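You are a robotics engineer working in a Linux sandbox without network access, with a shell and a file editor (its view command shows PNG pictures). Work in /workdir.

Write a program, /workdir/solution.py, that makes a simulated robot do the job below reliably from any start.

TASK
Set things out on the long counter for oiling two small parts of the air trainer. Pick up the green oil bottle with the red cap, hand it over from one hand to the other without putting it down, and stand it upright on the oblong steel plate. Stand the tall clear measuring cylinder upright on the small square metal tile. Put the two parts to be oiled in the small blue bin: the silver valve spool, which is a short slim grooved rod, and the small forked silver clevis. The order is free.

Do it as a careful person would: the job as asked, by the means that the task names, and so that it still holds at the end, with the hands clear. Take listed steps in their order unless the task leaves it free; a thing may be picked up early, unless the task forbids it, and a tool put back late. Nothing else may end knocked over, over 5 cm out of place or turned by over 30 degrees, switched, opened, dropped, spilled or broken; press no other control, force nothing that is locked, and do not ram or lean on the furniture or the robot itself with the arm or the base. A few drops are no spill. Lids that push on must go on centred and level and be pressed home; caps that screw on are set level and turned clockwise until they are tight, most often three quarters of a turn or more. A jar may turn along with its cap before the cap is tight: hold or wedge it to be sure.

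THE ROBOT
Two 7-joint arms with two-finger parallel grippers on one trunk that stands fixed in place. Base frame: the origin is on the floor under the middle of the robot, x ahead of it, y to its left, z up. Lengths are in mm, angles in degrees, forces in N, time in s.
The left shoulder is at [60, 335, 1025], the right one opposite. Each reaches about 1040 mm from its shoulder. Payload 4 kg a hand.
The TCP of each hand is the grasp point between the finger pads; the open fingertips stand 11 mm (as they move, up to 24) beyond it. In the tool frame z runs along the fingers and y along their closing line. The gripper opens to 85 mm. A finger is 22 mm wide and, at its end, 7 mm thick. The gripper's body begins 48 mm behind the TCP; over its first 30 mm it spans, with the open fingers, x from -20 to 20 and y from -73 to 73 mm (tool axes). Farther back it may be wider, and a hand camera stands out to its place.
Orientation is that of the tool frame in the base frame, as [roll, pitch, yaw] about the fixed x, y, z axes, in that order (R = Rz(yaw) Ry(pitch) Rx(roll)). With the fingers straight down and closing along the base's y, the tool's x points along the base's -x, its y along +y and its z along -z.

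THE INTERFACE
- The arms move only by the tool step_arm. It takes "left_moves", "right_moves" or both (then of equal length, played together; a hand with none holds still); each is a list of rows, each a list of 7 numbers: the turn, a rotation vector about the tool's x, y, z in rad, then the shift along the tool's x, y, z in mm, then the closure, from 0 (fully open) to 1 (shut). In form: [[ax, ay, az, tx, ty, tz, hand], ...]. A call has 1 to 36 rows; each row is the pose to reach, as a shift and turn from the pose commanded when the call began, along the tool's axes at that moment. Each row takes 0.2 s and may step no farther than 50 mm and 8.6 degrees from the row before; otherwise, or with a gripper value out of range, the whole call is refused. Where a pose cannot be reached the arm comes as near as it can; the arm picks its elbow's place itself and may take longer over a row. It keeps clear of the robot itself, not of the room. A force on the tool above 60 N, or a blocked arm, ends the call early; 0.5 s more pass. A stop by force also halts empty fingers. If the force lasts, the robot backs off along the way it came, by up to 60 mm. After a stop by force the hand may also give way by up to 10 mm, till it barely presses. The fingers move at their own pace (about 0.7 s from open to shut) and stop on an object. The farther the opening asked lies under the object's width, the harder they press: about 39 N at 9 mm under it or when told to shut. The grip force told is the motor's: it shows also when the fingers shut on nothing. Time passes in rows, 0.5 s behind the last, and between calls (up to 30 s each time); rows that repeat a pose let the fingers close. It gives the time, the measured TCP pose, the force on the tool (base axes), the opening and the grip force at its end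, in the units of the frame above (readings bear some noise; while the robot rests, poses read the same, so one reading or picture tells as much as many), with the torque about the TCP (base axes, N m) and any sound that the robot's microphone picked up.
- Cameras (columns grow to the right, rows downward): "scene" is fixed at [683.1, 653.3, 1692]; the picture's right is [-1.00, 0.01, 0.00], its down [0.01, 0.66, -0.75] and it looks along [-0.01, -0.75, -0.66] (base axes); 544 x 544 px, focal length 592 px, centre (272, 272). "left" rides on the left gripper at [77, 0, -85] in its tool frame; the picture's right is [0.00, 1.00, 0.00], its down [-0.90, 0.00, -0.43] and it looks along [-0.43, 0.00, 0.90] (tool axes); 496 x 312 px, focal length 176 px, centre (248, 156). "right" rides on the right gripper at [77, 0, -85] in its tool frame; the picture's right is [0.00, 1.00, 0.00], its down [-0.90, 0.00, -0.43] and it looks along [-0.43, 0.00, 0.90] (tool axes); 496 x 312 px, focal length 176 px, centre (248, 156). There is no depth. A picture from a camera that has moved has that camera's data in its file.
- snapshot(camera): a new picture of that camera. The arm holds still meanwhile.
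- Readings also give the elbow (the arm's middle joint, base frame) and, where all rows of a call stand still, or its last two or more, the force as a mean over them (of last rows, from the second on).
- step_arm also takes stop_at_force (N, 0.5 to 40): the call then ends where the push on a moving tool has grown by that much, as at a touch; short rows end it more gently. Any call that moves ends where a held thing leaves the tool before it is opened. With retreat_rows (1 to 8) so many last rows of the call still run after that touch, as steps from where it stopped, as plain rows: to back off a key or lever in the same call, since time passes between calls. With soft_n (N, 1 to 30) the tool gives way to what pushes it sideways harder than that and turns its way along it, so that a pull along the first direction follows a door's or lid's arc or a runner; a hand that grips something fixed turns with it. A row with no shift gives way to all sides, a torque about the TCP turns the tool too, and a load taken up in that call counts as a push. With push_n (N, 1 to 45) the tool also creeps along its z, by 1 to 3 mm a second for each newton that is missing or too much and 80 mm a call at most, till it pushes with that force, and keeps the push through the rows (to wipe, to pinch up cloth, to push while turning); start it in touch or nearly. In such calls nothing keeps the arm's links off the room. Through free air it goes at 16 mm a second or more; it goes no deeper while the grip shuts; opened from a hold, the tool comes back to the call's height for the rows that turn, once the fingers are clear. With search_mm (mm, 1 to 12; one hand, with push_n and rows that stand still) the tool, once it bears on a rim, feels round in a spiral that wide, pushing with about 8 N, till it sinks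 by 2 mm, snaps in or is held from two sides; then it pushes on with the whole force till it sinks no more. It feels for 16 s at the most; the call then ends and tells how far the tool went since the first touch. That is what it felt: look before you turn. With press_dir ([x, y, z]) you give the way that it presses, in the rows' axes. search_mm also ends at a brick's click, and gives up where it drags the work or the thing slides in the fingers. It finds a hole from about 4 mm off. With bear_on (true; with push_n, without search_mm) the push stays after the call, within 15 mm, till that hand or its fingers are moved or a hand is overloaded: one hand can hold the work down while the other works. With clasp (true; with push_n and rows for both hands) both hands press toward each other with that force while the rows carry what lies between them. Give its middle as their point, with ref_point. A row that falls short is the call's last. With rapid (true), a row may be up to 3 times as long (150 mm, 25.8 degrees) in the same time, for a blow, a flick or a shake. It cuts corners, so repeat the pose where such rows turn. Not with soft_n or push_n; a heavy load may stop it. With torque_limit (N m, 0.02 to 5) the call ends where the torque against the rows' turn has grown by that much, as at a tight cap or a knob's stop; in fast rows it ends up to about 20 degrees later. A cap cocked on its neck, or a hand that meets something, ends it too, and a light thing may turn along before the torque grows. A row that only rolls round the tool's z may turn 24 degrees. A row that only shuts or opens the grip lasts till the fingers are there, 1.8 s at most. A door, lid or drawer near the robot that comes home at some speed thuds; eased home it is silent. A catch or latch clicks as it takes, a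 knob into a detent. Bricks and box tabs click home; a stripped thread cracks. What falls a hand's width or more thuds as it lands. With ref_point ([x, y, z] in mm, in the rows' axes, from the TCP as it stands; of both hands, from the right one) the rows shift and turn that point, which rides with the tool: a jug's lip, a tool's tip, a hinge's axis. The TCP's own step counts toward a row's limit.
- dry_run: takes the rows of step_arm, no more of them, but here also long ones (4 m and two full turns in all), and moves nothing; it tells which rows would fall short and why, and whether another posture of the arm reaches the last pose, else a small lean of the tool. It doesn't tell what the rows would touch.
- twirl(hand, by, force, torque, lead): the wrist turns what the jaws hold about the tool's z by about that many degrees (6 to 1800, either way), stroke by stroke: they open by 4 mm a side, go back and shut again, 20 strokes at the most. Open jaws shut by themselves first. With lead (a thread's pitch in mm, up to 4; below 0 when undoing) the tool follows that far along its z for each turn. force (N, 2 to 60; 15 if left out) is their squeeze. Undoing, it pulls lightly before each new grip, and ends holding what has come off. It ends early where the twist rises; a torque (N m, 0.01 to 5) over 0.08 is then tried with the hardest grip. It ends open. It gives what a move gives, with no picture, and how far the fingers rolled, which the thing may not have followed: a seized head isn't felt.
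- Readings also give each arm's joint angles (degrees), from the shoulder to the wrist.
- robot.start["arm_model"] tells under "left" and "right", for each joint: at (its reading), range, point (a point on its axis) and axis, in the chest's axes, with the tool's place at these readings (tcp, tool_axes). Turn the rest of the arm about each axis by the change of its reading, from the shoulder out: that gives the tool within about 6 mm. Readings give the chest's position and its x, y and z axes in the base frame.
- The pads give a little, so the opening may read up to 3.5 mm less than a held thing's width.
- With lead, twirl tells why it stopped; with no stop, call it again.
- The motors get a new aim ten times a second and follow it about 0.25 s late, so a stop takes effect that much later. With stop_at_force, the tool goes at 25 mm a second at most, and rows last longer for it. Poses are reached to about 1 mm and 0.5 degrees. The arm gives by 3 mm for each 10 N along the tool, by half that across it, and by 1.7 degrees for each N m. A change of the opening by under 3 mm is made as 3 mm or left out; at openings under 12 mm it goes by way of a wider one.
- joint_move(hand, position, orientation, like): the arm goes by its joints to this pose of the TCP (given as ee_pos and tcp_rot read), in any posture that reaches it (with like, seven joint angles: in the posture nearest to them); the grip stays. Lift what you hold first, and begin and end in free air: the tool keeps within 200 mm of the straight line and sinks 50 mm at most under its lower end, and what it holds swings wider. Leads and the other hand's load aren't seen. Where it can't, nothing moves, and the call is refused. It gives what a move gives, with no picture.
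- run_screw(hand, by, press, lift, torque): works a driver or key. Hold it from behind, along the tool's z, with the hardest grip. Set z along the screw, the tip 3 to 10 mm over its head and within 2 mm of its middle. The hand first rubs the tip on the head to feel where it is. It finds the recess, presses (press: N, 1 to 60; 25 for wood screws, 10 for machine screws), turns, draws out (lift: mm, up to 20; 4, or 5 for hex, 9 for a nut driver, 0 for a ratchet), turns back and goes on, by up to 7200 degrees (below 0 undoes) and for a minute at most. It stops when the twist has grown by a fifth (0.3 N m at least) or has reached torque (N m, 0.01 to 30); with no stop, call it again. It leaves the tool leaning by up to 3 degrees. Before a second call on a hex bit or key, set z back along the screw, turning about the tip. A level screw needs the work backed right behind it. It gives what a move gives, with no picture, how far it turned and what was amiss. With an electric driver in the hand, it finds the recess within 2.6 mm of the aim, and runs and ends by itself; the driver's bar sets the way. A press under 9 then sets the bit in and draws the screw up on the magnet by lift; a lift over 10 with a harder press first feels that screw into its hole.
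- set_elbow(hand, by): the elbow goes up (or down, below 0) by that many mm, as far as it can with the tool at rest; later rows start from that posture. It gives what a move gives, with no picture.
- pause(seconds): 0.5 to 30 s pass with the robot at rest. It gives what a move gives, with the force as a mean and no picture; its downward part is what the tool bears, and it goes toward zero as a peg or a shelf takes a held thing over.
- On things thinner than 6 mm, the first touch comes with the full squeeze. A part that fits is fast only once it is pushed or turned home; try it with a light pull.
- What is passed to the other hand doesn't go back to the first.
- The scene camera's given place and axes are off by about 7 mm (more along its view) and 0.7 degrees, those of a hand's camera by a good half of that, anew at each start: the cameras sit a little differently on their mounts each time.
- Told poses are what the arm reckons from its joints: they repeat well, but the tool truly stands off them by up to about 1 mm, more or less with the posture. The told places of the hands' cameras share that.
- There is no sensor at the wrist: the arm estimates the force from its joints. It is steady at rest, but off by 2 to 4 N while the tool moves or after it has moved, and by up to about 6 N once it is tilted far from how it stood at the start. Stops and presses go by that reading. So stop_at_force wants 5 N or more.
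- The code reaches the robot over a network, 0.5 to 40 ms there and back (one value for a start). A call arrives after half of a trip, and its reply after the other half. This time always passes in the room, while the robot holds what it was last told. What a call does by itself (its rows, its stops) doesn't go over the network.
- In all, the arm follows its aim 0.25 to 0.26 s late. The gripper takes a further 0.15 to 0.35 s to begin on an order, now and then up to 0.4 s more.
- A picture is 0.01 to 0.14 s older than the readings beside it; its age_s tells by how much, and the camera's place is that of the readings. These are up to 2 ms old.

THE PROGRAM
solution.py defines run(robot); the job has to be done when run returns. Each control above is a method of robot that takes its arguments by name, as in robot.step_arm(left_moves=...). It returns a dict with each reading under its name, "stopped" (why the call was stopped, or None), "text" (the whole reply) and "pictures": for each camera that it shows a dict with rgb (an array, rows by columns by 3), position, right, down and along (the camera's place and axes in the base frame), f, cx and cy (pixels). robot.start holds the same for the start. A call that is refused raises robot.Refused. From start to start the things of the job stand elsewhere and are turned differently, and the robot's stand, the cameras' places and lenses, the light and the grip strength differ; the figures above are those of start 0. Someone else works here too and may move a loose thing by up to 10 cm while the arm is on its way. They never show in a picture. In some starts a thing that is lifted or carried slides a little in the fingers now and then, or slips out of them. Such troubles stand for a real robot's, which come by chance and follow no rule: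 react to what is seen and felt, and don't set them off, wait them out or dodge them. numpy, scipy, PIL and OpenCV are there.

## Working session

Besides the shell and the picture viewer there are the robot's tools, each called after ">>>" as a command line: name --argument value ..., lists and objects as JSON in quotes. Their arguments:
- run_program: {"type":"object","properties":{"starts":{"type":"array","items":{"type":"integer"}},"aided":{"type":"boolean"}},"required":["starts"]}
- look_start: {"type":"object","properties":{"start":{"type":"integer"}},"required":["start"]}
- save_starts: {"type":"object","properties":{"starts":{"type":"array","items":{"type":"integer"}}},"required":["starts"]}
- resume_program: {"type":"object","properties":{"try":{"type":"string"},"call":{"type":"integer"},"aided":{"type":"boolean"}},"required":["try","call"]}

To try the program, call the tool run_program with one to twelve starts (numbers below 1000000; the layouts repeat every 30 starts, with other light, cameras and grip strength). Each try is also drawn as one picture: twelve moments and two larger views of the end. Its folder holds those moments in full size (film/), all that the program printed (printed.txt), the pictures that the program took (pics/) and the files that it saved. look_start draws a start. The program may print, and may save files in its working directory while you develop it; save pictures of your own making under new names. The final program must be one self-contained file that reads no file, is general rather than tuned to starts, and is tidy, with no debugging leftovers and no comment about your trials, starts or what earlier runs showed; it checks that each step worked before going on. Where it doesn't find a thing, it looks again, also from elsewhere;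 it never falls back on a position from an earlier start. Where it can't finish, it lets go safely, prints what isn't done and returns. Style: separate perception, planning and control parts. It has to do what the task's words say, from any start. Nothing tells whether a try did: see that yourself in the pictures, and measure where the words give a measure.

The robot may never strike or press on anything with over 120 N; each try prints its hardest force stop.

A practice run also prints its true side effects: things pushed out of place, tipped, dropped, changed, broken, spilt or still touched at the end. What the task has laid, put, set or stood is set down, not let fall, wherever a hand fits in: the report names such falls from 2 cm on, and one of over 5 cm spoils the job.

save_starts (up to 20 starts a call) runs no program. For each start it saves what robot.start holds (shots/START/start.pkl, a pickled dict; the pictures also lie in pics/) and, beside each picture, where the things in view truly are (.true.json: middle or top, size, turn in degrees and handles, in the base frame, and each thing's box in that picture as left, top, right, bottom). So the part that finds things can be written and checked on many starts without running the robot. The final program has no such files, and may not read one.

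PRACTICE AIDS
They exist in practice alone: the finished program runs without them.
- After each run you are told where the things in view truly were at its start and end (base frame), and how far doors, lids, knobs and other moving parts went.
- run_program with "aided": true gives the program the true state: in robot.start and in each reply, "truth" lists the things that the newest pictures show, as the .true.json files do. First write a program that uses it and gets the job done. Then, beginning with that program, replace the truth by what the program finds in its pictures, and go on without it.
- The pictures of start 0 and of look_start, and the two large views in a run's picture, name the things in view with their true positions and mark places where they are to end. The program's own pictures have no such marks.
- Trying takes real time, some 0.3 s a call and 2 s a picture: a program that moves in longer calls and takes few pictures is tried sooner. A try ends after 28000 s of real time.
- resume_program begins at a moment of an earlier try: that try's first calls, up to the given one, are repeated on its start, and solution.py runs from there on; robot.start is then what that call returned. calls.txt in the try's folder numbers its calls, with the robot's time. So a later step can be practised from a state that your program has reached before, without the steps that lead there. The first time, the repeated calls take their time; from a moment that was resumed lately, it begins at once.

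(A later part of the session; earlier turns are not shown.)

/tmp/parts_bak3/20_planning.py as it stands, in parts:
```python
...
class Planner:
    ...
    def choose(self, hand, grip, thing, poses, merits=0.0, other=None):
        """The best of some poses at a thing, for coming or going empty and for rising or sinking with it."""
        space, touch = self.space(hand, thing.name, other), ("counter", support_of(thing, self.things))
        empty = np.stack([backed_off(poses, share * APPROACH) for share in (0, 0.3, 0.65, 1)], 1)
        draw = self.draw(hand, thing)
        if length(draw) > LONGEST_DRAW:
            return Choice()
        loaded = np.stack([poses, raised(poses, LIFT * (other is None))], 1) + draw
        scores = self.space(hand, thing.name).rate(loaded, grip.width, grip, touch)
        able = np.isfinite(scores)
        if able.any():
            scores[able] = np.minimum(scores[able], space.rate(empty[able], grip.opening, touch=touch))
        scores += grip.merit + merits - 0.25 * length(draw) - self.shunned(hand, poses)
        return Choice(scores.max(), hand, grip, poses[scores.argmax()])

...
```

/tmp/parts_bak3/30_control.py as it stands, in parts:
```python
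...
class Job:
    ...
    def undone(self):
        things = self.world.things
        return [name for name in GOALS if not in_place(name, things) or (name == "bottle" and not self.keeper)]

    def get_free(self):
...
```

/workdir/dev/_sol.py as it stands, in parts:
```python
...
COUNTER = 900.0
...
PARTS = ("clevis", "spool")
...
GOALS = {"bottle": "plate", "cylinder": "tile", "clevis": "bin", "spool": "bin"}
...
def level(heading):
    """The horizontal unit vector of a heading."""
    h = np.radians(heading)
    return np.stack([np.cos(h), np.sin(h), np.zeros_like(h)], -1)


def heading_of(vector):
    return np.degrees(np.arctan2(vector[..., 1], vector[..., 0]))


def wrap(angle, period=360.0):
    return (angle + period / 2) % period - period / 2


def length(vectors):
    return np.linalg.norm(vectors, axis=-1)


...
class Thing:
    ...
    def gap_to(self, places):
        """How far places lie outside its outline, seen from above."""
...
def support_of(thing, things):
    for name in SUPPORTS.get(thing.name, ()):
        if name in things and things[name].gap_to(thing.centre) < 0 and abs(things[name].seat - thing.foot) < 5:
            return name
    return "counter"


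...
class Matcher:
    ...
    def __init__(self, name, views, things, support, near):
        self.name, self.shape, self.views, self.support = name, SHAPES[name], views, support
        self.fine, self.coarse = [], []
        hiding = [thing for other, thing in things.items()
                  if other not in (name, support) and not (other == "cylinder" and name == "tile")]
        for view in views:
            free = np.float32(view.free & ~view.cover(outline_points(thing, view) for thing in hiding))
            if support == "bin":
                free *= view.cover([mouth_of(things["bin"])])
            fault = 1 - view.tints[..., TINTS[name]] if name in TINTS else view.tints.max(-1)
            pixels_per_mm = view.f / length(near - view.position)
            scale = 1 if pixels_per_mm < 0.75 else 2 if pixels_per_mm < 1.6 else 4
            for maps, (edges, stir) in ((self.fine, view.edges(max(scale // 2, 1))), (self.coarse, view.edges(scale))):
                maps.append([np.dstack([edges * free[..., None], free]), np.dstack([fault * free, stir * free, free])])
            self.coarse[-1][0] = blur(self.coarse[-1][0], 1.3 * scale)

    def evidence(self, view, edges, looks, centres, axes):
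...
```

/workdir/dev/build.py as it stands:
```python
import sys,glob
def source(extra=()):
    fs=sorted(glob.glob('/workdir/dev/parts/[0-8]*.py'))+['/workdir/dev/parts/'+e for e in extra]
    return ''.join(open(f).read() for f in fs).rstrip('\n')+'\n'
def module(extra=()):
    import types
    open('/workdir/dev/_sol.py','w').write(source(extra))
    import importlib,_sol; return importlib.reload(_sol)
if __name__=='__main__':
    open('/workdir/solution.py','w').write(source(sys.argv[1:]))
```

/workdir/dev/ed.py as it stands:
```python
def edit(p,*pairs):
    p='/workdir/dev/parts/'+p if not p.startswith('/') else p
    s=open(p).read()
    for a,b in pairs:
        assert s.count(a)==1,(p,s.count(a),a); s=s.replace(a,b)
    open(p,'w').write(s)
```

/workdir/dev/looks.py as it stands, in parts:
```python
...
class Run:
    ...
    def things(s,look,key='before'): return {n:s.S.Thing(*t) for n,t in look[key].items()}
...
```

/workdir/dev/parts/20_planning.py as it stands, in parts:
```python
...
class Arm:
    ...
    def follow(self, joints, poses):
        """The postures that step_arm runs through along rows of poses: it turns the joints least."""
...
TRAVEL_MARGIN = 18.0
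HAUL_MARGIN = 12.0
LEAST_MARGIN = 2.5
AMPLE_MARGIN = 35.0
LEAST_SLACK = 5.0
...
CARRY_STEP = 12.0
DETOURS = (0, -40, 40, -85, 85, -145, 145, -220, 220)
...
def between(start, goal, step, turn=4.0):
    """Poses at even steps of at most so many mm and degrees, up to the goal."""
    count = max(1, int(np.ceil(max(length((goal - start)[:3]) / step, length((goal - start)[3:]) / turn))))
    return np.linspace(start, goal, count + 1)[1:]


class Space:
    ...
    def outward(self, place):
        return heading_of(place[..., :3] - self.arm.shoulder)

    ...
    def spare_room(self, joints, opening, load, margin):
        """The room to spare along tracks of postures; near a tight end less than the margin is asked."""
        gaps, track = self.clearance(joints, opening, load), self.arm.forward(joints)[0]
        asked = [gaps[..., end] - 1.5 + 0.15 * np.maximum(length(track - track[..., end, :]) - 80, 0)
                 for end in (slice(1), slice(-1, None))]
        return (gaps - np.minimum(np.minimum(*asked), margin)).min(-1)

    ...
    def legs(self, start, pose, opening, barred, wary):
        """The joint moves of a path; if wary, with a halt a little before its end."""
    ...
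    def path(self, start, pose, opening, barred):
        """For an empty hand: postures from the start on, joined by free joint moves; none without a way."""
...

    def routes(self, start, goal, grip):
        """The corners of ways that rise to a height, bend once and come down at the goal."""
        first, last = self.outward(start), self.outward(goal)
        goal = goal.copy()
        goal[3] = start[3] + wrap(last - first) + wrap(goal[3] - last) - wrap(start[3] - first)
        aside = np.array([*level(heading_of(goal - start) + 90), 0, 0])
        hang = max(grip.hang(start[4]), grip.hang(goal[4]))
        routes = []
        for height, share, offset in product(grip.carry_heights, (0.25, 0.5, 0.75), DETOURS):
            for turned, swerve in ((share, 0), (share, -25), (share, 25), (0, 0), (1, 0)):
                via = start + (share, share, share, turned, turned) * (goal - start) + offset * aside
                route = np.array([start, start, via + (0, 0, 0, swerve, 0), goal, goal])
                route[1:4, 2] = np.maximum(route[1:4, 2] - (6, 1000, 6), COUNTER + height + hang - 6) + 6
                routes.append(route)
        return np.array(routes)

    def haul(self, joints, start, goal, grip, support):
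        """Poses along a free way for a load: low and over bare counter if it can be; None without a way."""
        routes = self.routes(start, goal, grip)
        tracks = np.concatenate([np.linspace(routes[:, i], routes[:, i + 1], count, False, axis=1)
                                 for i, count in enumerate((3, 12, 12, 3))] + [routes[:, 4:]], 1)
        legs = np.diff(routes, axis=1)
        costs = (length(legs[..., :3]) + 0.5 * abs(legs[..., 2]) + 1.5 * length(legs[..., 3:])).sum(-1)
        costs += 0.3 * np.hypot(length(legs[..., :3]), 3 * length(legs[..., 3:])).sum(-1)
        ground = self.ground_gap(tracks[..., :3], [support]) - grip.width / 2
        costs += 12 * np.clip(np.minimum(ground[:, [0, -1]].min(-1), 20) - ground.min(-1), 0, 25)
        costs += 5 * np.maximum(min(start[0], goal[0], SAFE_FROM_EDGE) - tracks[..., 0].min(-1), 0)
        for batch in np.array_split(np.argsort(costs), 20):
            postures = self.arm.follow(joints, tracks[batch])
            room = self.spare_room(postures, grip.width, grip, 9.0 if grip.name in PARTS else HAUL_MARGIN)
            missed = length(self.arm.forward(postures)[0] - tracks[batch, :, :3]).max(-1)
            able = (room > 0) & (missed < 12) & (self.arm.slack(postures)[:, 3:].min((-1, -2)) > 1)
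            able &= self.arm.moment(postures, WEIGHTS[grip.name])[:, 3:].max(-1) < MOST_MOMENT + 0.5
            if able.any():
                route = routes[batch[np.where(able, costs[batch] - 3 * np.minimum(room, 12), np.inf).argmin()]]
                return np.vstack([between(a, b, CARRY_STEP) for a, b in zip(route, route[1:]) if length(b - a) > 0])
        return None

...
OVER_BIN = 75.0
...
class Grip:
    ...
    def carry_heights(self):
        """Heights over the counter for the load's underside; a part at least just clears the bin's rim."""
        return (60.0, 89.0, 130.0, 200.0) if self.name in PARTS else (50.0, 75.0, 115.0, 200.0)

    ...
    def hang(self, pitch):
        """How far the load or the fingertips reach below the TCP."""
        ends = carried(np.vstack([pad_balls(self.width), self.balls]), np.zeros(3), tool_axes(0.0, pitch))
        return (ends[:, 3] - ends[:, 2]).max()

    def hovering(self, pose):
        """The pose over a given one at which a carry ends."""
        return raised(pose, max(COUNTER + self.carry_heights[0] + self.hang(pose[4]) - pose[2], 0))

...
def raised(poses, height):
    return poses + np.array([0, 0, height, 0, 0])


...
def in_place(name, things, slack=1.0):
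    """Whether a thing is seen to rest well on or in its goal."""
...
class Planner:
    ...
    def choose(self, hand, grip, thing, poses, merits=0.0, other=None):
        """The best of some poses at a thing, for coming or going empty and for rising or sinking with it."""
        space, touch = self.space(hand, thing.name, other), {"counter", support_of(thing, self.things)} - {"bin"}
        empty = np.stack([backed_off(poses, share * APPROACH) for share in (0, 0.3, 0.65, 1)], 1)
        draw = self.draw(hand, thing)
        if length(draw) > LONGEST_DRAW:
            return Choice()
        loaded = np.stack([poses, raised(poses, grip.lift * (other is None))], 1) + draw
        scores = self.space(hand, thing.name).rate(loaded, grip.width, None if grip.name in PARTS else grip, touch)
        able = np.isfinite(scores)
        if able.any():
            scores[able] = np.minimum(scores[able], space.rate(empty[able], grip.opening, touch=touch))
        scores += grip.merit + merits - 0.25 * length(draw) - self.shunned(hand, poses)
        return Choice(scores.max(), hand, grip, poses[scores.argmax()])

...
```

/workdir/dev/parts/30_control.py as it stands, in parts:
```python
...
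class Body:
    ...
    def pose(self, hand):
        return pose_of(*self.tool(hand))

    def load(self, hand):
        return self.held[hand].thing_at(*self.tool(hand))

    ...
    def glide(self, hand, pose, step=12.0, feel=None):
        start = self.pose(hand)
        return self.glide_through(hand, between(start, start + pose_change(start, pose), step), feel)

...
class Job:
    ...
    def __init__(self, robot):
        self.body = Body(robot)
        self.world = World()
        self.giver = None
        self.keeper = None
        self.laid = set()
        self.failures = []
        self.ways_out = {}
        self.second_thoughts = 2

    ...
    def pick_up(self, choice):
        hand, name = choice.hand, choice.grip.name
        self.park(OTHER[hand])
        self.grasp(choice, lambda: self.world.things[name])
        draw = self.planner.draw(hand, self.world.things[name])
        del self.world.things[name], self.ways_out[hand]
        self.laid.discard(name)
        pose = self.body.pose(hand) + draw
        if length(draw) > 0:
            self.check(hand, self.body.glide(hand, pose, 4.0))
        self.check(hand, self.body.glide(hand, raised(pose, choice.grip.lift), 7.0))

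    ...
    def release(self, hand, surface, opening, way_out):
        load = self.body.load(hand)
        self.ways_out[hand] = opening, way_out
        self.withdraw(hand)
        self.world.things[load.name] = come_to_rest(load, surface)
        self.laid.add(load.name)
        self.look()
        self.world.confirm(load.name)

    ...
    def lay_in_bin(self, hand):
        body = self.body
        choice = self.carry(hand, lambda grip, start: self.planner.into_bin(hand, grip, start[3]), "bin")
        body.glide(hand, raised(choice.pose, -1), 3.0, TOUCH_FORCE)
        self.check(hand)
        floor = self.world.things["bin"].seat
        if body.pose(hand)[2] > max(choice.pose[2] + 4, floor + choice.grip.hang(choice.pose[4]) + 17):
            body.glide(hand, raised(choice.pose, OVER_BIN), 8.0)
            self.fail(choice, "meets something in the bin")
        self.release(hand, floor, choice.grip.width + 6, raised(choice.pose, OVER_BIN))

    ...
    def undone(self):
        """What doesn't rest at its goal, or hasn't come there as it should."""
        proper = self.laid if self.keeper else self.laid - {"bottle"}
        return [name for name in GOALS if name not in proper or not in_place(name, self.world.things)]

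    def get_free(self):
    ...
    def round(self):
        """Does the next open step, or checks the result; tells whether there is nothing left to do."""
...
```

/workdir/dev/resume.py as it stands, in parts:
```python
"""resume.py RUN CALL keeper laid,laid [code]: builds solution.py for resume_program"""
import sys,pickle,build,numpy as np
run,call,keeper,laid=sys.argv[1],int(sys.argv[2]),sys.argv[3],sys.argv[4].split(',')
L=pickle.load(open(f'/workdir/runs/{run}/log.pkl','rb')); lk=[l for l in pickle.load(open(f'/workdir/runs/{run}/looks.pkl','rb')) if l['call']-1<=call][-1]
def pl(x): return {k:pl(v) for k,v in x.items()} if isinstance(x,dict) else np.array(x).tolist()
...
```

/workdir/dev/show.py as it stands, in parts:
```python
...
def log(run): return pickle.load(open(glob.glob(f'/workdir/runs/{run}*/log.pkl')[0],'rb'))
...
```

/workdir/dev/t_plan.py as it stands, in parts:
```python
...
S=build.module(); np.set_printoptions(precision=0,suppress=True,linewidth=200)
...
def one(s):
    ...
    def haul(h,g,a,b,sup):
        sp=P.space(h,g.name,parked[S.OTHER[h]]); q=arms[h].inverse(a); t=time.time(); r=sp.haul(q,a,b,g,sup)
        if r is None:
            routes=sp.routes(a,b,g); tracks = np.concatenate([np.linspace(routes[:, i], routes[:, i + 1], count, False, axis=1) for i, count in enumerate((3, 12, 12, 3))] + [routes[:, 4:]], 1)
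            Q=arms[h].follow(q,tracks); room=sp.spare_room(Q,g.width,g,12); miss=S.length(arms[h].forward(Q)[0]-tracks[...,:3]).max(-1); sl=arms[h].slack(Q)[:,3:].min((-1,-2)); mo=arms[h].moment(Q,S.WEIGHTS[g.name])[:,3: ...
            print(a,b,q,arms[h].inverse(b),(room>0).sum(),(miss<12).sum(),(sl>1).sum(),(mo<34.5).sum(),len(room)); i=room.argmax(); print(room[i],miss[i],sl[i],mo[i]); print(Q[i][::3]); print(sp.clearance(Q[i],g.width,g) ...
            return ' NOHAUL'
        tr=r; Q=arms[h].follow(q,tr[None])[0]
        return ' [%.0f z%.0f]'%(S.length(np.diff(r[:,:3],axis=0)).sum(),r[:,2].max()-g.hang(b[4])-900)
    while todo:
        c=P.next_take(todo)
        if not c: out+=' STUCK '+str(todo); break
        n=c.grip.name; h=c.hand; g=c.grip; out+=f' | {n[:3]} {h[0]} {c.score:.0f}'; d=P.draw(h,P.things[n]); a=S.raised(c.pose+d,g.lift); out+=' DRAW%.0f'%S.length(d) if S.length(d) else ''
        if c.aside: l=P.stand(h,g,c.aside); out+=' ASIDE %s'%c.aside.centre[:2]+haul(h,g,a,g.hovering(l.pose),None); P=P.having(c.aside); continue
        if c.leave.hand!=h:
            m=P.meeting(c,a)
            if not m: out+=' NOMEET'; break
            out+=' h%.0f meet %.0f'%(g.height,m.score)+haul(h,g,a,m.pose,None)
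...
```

```bash
cd /workdir/dev; python3 show.py 010_start6 21 52 clevis | grep -v snap | cut -c1-170; python3 show.py 009_start6 421 427 bin | cut -c1-170
```

```text
21 step_ r t631 [ 349.9 -499.4 1230. ] [-34.9   9.8] F [ 0.5  0.3 -0.4] o 27.9 0.0   | [ 510. -131.  913.] y-91 t0 age0
22 joint r t634 [ 508.3 -269.5 1071.1] [-15.7  69. ] F [ 0.6  0.4 -0.3] o 27.9 0.0   | [ 510. -131.  913.] y-91 t0 age0
26 joint r t637 [ 508.9 -157.9 1014.7] [-10.   88.5] F [ 0.9 -0.4 -0.2] o 27.9 0.1   | [ 510. -131.  913.] y-91 t0 age0
30 step_ r t642 [ 508.2 -150.1  965.9] [-9.9 88.4] F [ 0.  -0.1 -0.6] o 27.9 0.0   | [ 510. -131.  913.] y-91 t0 age0
34 step_ r t645 [ 507.8 -143.5  931.3] [-9.9 88.5] F [-0.6 -0.6 -1.1] o 27.9 0.0   | [ 510. -131.  913.] y-91 t0 age0
35 step_ r t646 [ 508.8 -144.1  931.1] [-10.4  88.5] F [-0.6  0.2 -0.9] o 25.2 0.2   | [ 510. -131.  913.] y-91 t0 age0
36 step_ r t648 [ 508.8 -144.1  931.2] [-10.4  88.5] F [-0.5  0.  -0.7] o 20.1 27.8   | [ 509. -130.  913.] y-91 t0 age0
37 step_ r t648 [ 508.6 -143.4  945.6] [-10.4  88.5] F [ 0.1 -0.2 -2.1] o 20.1 27.7   | [ 509. -130.  927.] y-91 t0 age0
41 step_ r t654 [ 519.6 -137.4  988.1] [-9.7 57.1] F [ 0.   1.6 -0.8] o 20.1 27.7   | [ 527. -126.  970.] y-123 t1 age0
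45 step_ r t660 [ 520.1 -138.4  936.6] [-9.7 56.6] F [-0.1  0.5 -1. ] o 20.1 27.2   | [ 528. -127.  918.] y-123 t1 age0
46 step_ r t662 [ 520.1 -138.4  936.7] [-10.2  56.6] F [ 0.6  0.7 -1.2] o 25.8 0.1   | [ 527. -127.  913.] y-124 t0 age0
47 step_ r t663 [ 520.5 -137.5 1012.5] [-9.9 56.7] F [0.4 0.7 0.4] o 25.8 0.1   | [ 527. -127.  913.] y-124 t0 age0
51 joint r t669 [ 349.8 -500.4 1230.2] [-35.   10.1] F [-0.1  1.5 -0.3] o 25.8 0.0   | [ 527. -127.  913.] y-124 t0 age0
52 joint l t674 [ 470.7  113.7 1100.5] [-30.1 -18.3] F [-1.1 -1.   3.4] o 85.3 0.0   | [ 527. -127.  913.] y-124 t0 age0
421 step_ l t580 [614.8 -56.9 957.4] [-10.   -2.3] F [-1.  -0.4  1.1] o 20.1 27.8   | [ 499. -129.  925.] y101 t0 age0
422 snap scene  | [ 499. -129.  925.] y101 t0 age0
423 snap left  | [ 499. -129.  925.] y101 t0 age0
424 snap right  | [ 499. -129.  925.] y101 t0 age0
425 step_ l t586 [ 511.  -130.3 1006.6] [-10.4 -34.3] F [-0.1 -0.5  1.1] o 8.8 0.1 stopped in row 15 (left hand): the held thing left the tool; the comma  | [ 508. -127. 
426 step_ l t588 [ 510.7 -130.4 1006.6] [-10.4 -34.3] F [ 0.1 -0.4  1.2] o 20.1 0.0   | [ 508. -127.  925.] y102 t0 age0
427 step_ l t590 [ 511.5 -130.1 1136.2] [-10.4 -34.3] F [-1.4  0.1  2.4] o 20.1 0.1   | [ 508. -127.  925.] y102 t0 age0
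```

```bash
cd /workdir/dev; python3 resume.py 009_start6 427 left bottle,cylinder "s.survey(); c=s.planner.next_take(['clevis']); s.transfer(replace(c,aside=s.world.things['clevis']))"
```

```text
(no output)
```

>>> resume_program --try "009_start6" --call 427 --aided true

```text
start 6: the program ran to its end; ended at 766 s after 132 calls; force stops 0; side effects: clevis was dropped, not set down; rod clevis was let fall 6 cm into its place; picture: runs/011_start6/film.png
truly, at the start (base frame, mm): air tool oil can middle [545.0, -572.0, 985.0], turned -22.0 degrees; steel slide plate middle [701.0, -252.0, 906.0], turned 170.0 degrees; measuring cylinder middle [475.0, -455.0, 985.0], turned 160.0 degrees; polished metal tile middle [867.0, -40.0, 904.0], turned -99.0 degrees; valve spool middle [780.0, 217.0, 983.0], turned -90.0 degrees; bin blue top [499.0, -129.0, 903.0], turned 101.0 degrees; rod clevis middle [468.0, -8.0, 910.0], turned -74.0 degrees; parts bin middle [499.0, -129.0, 925.0], turned 101.0 degrees
truly, at the end (base frame, mm): air tool oil can middle [699.0, -255.0, 997.0], turned -13.0 degrees; steel slide plate middle [701.0, -252.0, 906.0], turned 170.0 degrees; measuring cylinder middle [867.0, -40.0, 994.0], turned -177.0 degrees; polished metal tile middle [867.0, -40.0, 904.0], turned -99.0 degrees; valve spool middle [466.0, -138.0, 911.0], turned -78.0 degrees; bin blue top [508.0, -127.0, 903.0], turned 102.0 degrees; rod clevis middle [522.0, -120.0, 913.0], turned -123.0 degrees; counter reset button middle [703.0, 470.0, 1108.0], slid to -0.0 (shut 0.0, open 5.0); relay box stop button middle [703.0, 525.0, 1108.0], slid to -0.0 (shut 0.0, open 5.0); relay box start button middle [703.0, 580.0, 1108.0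], slid to -0.0 (shut 0.0, open 5.0)
truly, parts that move: counter reset button slides from 0 (shut) to 5 (open) mm: -0 at the start, -0 to -0 on the way, -0 at the end; relay box stop button slides from 0 (shut) to 5 (open) mm: -0 at the start, -0 to -0 on the way, -0 at the end; relay box start button slides from 0 (shut) to 5 (open) mm: -0 at the start, -0 to -0 on the way, -0 at the end; fourth cupboard right door turns from 0 (shut) to 100 (open) degrees: 0 at the start, 0 to 0 on the way, 0 at the end
20 clevis r -18 aside
55 clevis r 33 
85 spool l 6 
  call 127 moved spool [-20.6  -4.    0. ]
calls 133 looks 23 cpu 46
```

```bash
cd /workdir/dev; cat > slides2.py <<'E'
import show,sys,glob,os,numpy as np
from scipy.spatial.transform import Rotation as R
n=0
for r in [os.path.basename(x) for a in sys.argv[1:] for x in sorted(glob.glob('/workdir/runs/'+a))]:
    L=show.pickle.load(open(f'/workdir/runs/{r}/log.pkl','rb')); cur={}; out=[]
    for i,(_,k,rep,T) in enumerate(L):
        if 'left_ee_pos' not in rep: continue
        for h in('left','right'):
            f=rep[h+'_grasp_force']; p=np.array(rep[h+'_ee_pos']); A=R.from_euler('xyz',rep[h+'_tcp_rot'],degrees=True).as_matrix()
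            if f>10:
                if h not in cur:
                    nm=min((x for x in T if x in('bottle','cylinder','spool','clevis')),key=lambda x:np.linalg.norm(np.array(T[x]['centre'])-p)); cur[h]=[nm,None,rep['t'],0,p]; n+=nm in('spool','clevis')
                c=cur[h]; t=T[c[0]]; c[3]+=np.linalg.norm(p-c[4]); c[4]=p
                if t['call']==i:
                    q=(np.array(t['centre'])-p)@A
                    if c[1] is not None and np.linalg.norm(q-c[1])>2.6: out.append('%s@%d %s t%.0f d%.0f'%(c[0][:3],i,(A@(q-c[1])).round().astype(int),rep['t']-c[2],c[3]))
                    c[1]=q
            elif h in cur:
                c=cur.pop(h)
                if 'left the tool' in (rep['stopped'] or ''): out.append('%s@%d LOST t%.0f d%.0f'%(c[0][:3],i,rep['t']-c[2],c[3]+np.linalg.norm(p-c[4])))
    if out: print(r,' | '.join(out))
print(n,'part grips')
E
python3 slides2.py '00[5-9]*'
```

```text
005_start0 bot@50 [ 0  0 -3] t19 d250 | cle@115 [ 0  0 -3] t6 d250
006_start10 bot@32 [ 1  1 -4] t10 d581 | bot@48 [-14  10 -78] t11 d242 | bot@52 [ 1 -1 -5] t12 d311
006_start5 cyl@75 [  0   0 -26] t1 d27 | cyl@79 [  5  -3 -20] t4 d355 | cle@108 LOST t1 d27 | cle@128 LOST t4 d53 | cle@153 [ 0  1 -4] t29 d228 | cle@157 [ 0  1 -3] t39 d233
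006_start6 cyl@35 [  3  -2 -24] t5 d597 | cle@68 [-1 -1 -4] t10 d215
006_start8 spo@138 LOST t2 d29 | spo@158 LOST t4 d195
006_start9 bot@92 [  4  -5 -32] t1 d32 | bot@93 [ 1 -3 -2] t5 d405
008_start4 cyl@155 [-4  2  1] t15 d392
008_start5 bot@90 [-1 -1 -6] t21 d220 | cyl@148 [  1   0 -49] t10 d291 | cyl@152 LOST t14 d348
008_start8 bot@178 [  5  -3 -46] t4 d64
009_start12 cyl@38 [ -1   0 -28] t1 d28 | bot@139 [  1   2 -52] t16 d81 | spo@241 LOST t5 d184
009_start13 cyl@170 [-4  4 -2] t28 d590 | cle@209 LOST t4 d67 | spo@284 LOST t5 d102
009_start6 cle@225 LOST t4 d75 | cle@270 LOST t1 d28 | cle@329 LOST t1 d29 | cle@375 LOST t1 d28 | cle@425 LOST t7 d165
50 part grips
```

```bash
cd /workdir/dev; python3 - <<'E'
from ed import edit
edit('30_control.py',
('''        self.laid = set()
''',''),('''        self.laid.discard(name)
''',''),('''        self.laid.add(load.name)
''',''),
('''        """What doesn't rest at its goal, or hasn't come there as it should."""
        proper = self.laid if self.keeper else self.laid - {"bottle"}
        return [name for name in GOALS if name not in proper or not in_place(name, self.world.things)]
''','''        things = self.world.things
        return [name for name in GOALS if not in_place(name, things) or (name == "bottle" and not self.keeper)]
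'''),
('body.glide(hand, raised(choice.pose, OVER_BIN), 8.0)','body.glide(hand, choice.grip.hovering(choice.pose), 8.0)'),
)
edit('20_planning.py',
('{"counter", support_of(thing, self.things)} - {"bin"}','("counter", support_of(thing, self.things))'),
('(60.0, 89.0, 130.0, 200.0)','(56.0, 89.0, 130.0, 200.0)'),
('''HAUL_MARGIN = 12.0
''','''HAUL_MARGIN = 12.0
SKIM = 7.0  # a part may pass over things that much closer, so that it never is high over the bin
'''),
('''        """The corners of ways that rise to a height, bend once and come down at the goal."""
''','''        """The corners of ways that rise to a height, bend once, and come down there or at the goal."""
'''),
('''                route = np.array([start, start, via + (0, 0, 0, swerve, 0), goal, goal])
                route[1:4, 2] = np.maximum(route[1:4, 2] - (6, 1000, 6), COUNTER + height + hang - 6) + 6
                routes.append(route)
        return np.array(routes)
''','''                via[3] += swerve
                route = np.array([start, start, via, via, goal, goal])
                route[1:5, 2] = np.maximum(route[1:5, 2] - (3, 1000, 1000, 3), COUNTER + height + hang - 3) + 3
                routes.append(route)
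                if route[1, 2] > goal[2] + 3:
                    routes.append(route.copy())
                    routes[-1][2:5, 2] = route[1, 2], goal[2], goal[2]
        return np.array(routes)
'''),
('''for i, count in enumerate((3, 12, 12, 3))] + [routes[:, 4:]], 1)''','''for i, count in enumerate((3, 12, 2, 12, 3))] + [routes[:, 5:]], 1)'''),
('''        for batch in np.array_split(np.argsort(costs), 20):
            postures = self.arm.follow(joints, tracks[batch])
            room = self.spare_room(postures, grip.width, grip, 9.0 if grip.name in PARTS else HAUL_MARGIN)
''','''        if support == "bin":
            over = self.things["bin"].gap_to(tracks[..., :3]) < 20
            height = tracks[..., 2] - grip.hang(tracks[..., 4])
            costs += 40 * np.clip(over * (height - height[:, -1:] - 1), 0, 10).max(-1)
            tracks = raised(tracks, SKIM)
        for batch in np.array_split(np.argsort(costs), 30):
            postures = self.arm.follow(joints, tracks[batch])
            room = self.spare_room(postures, grip.width, grip, HAUL_MARGIN)
'''),
('''                return np.vstack([between(a, b, CARRY_STEP) for a, b in zip(route, route[1:]) if length(b - a) > 0])
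''','''                legs = [between(a, b, CARRY_STEP) for a, b in zip(route, route[1:]) if length(b - a) > 0]
                return np.vstack([legs[0], *(np.vstack([a[-1], b]) for a, b in zip(legs, legs[1:]))])
'''),
('''        return (ends[:, 3] - ends[:, 2]).max()
''','''        return (ends[..., 3] - ends[..., 2]).max(-1)
'''),
)
E
grep -n "hang = max" -B3 -A3 parts/20_planning.py; sed -n 41,60p t_plan.py
```

```text
320-        goal = goal.copy()
321-        goal[3] = start[3] + wrap(last - first) + wrap(goal[3] - last) - wrap(start[3] - first)
322-        aside = np.array([*level(heading_of(goal - start) + 90), 0, 0])
323:        hang = max(grip.hang(start[4]), grip.hang(goal[4]))
324-        routes = []
325-        for height, share, offset in product(grip.carry_heights, (0.25, 0.5, 0.75), DETOURS):
326-            for turned, swerve in ((share, 0), (share, -25), (share, 25), (0, 0), (1, 0)):
        th=g.thing_at(l.pose[:3],S.tool_axes(*l.pose[3:]))
        if n in S.PARTS: th=S.Thing(n,np.array([*th.centre[:2],903+S.SIZES[n][2]/2]),S.level(th.yaw))
        P=P.having(th); todo.remove(n)
    return out+' %.0fs'%(time.time()-t0)
if __name__=='__main__':
    from multiprocessing import Pool
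    with Pool(2) as p:
        for o in p.imap(one,[int(a) for a in sys.argv[1:]] or range(20)): print(o)
```

```bash
cd /workdir/dev; python3 - <<'E'
s=open('parts/20_planning.py').read()
a=s.index('    def routes(self'); b=s.index('    def haul(self')
s=s[:a]+'''    def routes(self, start, goal, grip):
        """The corners of ways that rise to a height, bend once, and come down there or at the goal."""
        first, last = self.outward(start), self.outward(goal)
        goal = goal.copy()
        goal[3] = start[3] + wrap(last - first) + wrap(goal[3] - last) - wrap(start[3] - first)
        aside = np.array([*level(heading_of(goal - start) + 90), 0, 0])
        first, last = (pose[2] - grip.hang(pose[4]) for pose in (start, goal))
        profiles = set()
        for height in COUNTER + np.array(grip.carry_heights):
            up, down = (end if end > height - 3 else height for end in (first, last))
            profiles |= {(first, up, height, height, down, last), (first, up, max(up, last), last, last, last)}
        routes = []
        for profile, share, offset in product(sorted(profiles), (0.25, 0.5, 0.75), DETOURS):
            for turned, swerve in ((share, 0), (share, -25), (share, 25), (0, 0), (1, 0)):
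                via = start + (share, share, 0, turned, turned) * (goal - start) + offset * aside + (0, 0, 0, swerve, 0)
                routes.append(np.array([start, start, via, via, goal, goal]))
                routes[-1][:, 2] = profile
        routes = np.array(routes)
        routes[..., 2] += grip.hang(routes[..., 4])
        return routes

'''+s[b:]
s=s.replace("for a, b in zip(route, route[1:]) if length(b - a) > 0]","for a, b in zip(route, route[1:]) if length(b - a) > 0.1]")
open('parts/20_planning.py','w').write(s)
s=open('t_plan.py').read()
a=s.index("        if r is None:"); b=s.index("    while todo:")
s=s[:a]+'''        if r is None: return ' NOHAUL'
        hgt=r[:,2]-g.hang(r[:,4])-900; over=T['bin'].gap_to(r[:,:3])<10
        return ' [%.0f z%.0f%s]'%(S.length(np.diff(r[:,:3],axis=0)).sum(),hgt.max(),' over %.0f-%.0f'%(hgt[over].min(),hgt[over].max()) if sup=='bin' else '')
'''+s[b:]
open('t_plan.py','w').write(s)
E
export OMP_NUM_THREADS=1 OPENBLAS_NUM_THREADS=1; time python3 t_plan.py
```

```text
0:  | bot l 18 h88 meet 16 [89 z50] rec 8 56 p14 [388 z50] | cyl r 30 [578 z50] | cle l 34 drop 0 [248 z56 over 56-56] | spo l 0 drop 11 [428 z88 over 56-56] 7s
1:  | bot l 7 DRAW32 h88 meet 21 [66 z50] rec 9 75 p18 [208 z50] | cyl r 36 [262 z50] | cle l 16 drop 11 [517 z56 over 56-56] | spo l 0 drop 11 [247 z89 over 56-56] 6s
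2:  | bot r 8 ASIDE [ 755. -140.] [639 z75] | bot l 8 h88 meet 15 [132 z50] rec 7 67 p18 [418 z50] | cyl r 31 [111 z50] | cle l 24 drop 6 [316 z56 over 56-56] | spo l -2 drop 11 [278 z87 over 56-56] 17s
3:  | bot l 6 DRAW35 h88 meet 20 [167 z50] rec 7 57 p18 [171 z50] | cyl r 34 [622 z50] | cle r 8 drop 16 [409 z56 over 56-56] | spo l -1 drop 11 [222 z89 over 56-56] 9s
4:  | bot l -3 DRAW74 h88 meet 20 [118 z50] rec 9 64 p18 [174 z50] | cyl l 32 [383 z50] | cle l 21 drop 6 [183 z56 over 56-56] | spo l 1 drop 6 [257 z87 over 56-56] 6s
5:  | bot l 18 h88 meet 20 [62 z50] rec 15 93 p18 [291 z50] | cyl l 36 [596 z50] | cle l 17 drop 6 [208 z56 over 56-56] | spo l 1 drop 11 [322 z87 over 56-56] 8s
6:  | cle l 34 drop 0 [163 z56 over 56-56] | bot r 10 h88 meet 12 [497 z50] rec 10 -43 p18 [121 z50] | cyl l 36 [605 z50] | spo l -0 drop 11 [449 z88 over 56-56] 6s
7:  | bot r 17 h88 meet 23 [123 z50] rec 13 -47 p18 [151 z50] | cyl l 34 [271 z50] | cle l 12 drop 6 [193 z56 over 56-56] | spo l 17 drop 0 [364 z88 over 56-56] 10s
8:  | bot r -3 h35 meet 13 [354 z50] rec 5 -47 p22 [214 z50] | cle r 16 drop 0 [242 z56 over 56-56] | cyl r 36 [282 z50] | spo l -3 drop 6 [385 z88 over 56-56] 8s
9:  | cle r 34 drop 0 [220 z56 over 56-56] | cyl l 36 [214 z50] | bot l 9 DRAW24 h88 meet 18 [180 z50] rec 9 76 p18 [204 z50] | spo l 5 drop 11 [249 z89 over 56-56] 7s
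10:  | bot r 2 h35 meet 8 [486 z50] rec 5 -27 p22 [101 z50] | cle r 12 drop 11 [426 z56 over 56-56] | cyl l 36 [176 z50] | spo l -2 drop 11 [312 z87 over 56-56] 9s
11:  | cyl l 36 [321 z50] | bot r 14 h88 meet 11 [434 z50] rec 11 -31 p18 [213 z50] | cle l 10 drop 16 [388 z56 over 56-56] | spo l -2 drop 11 [284 z87 over 56-56] 7s
12:  | cyl l 33 [223 z50] | bot l 18 h88 meet 15 [63 z50] rec 11 71 p18 [471 z50] | cle r 19 drop 6 [473 z56 over 56-56] | spo l 0 drop 6 [297 z87 over 56-56] 9s
13:  | bot r 19 h88 meet 21 [184 z75] rec 16 -91 p18 [102 z50] | cyl l 36 [605 z50] | cle l 15 drop 11 [155 z56 over 56-56] | spo l -2 drop 11 [494 z88 over 56-56] 10s
14:  | cyl l 35 [402 z50] | bot l 19 h88 meet 18 [251 z50] rec 10 88 p18 [167 z50] | cle l 30 drop 0 [191 z56 over 56-56] | spo l 5 drop 11 [247 z89 over 56-56] 7s
15:  | cyl r 33 [348 z50] | bot l 7 DRAW34 h88 meet 21 [85 z50] rec 10 63 p18 [205 z50] | cle l 18 drop 0 [355 z56 over 56-56] | spo l -12 drop 16 [141 z84 over 56-56] 8s
16:  | cyl l 32 [290 z50] | bot l 14 h88 meet 16 [83 z50] rec 9 79 p18 [393 z50] | cle l 13 drop 16 [230 z56 over 56-56] | spo l 3 drop 11 [252 z89 over 56-56] 10s
17:  | cyl l 28 [106 z50] | bot r 14 h88 meet 6 [237 z50] rec 11 -65 p18 [143 z50] | cle r 20 drop 11 [226 z56 over 56-56] | spo l -0 drop 6 [448 z88 over 56-56] 21s
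18:  | cyl l 36 [418 z50] | bot r 15 h88 meet 22 [166 z50] rec 10 -54 p18 [111 z50] | cle r 33 drop 0 [348 z56 over 56-56] | spo l 5 drop 11 [252 z89 over 56-56] 8s
19:  | bot r 15 h88 meet 18 [98 z50] rec 14 -94 p18 [324 z50] | cyl r 35 [636 z50] | cle l -2 drop 16 [286 z56 over 56-56] | spo l 3 drop 6 [404 z88 over 56-56] 11s
real	1m34.056s
user	2m55.476s
sys	0m7.218s
```

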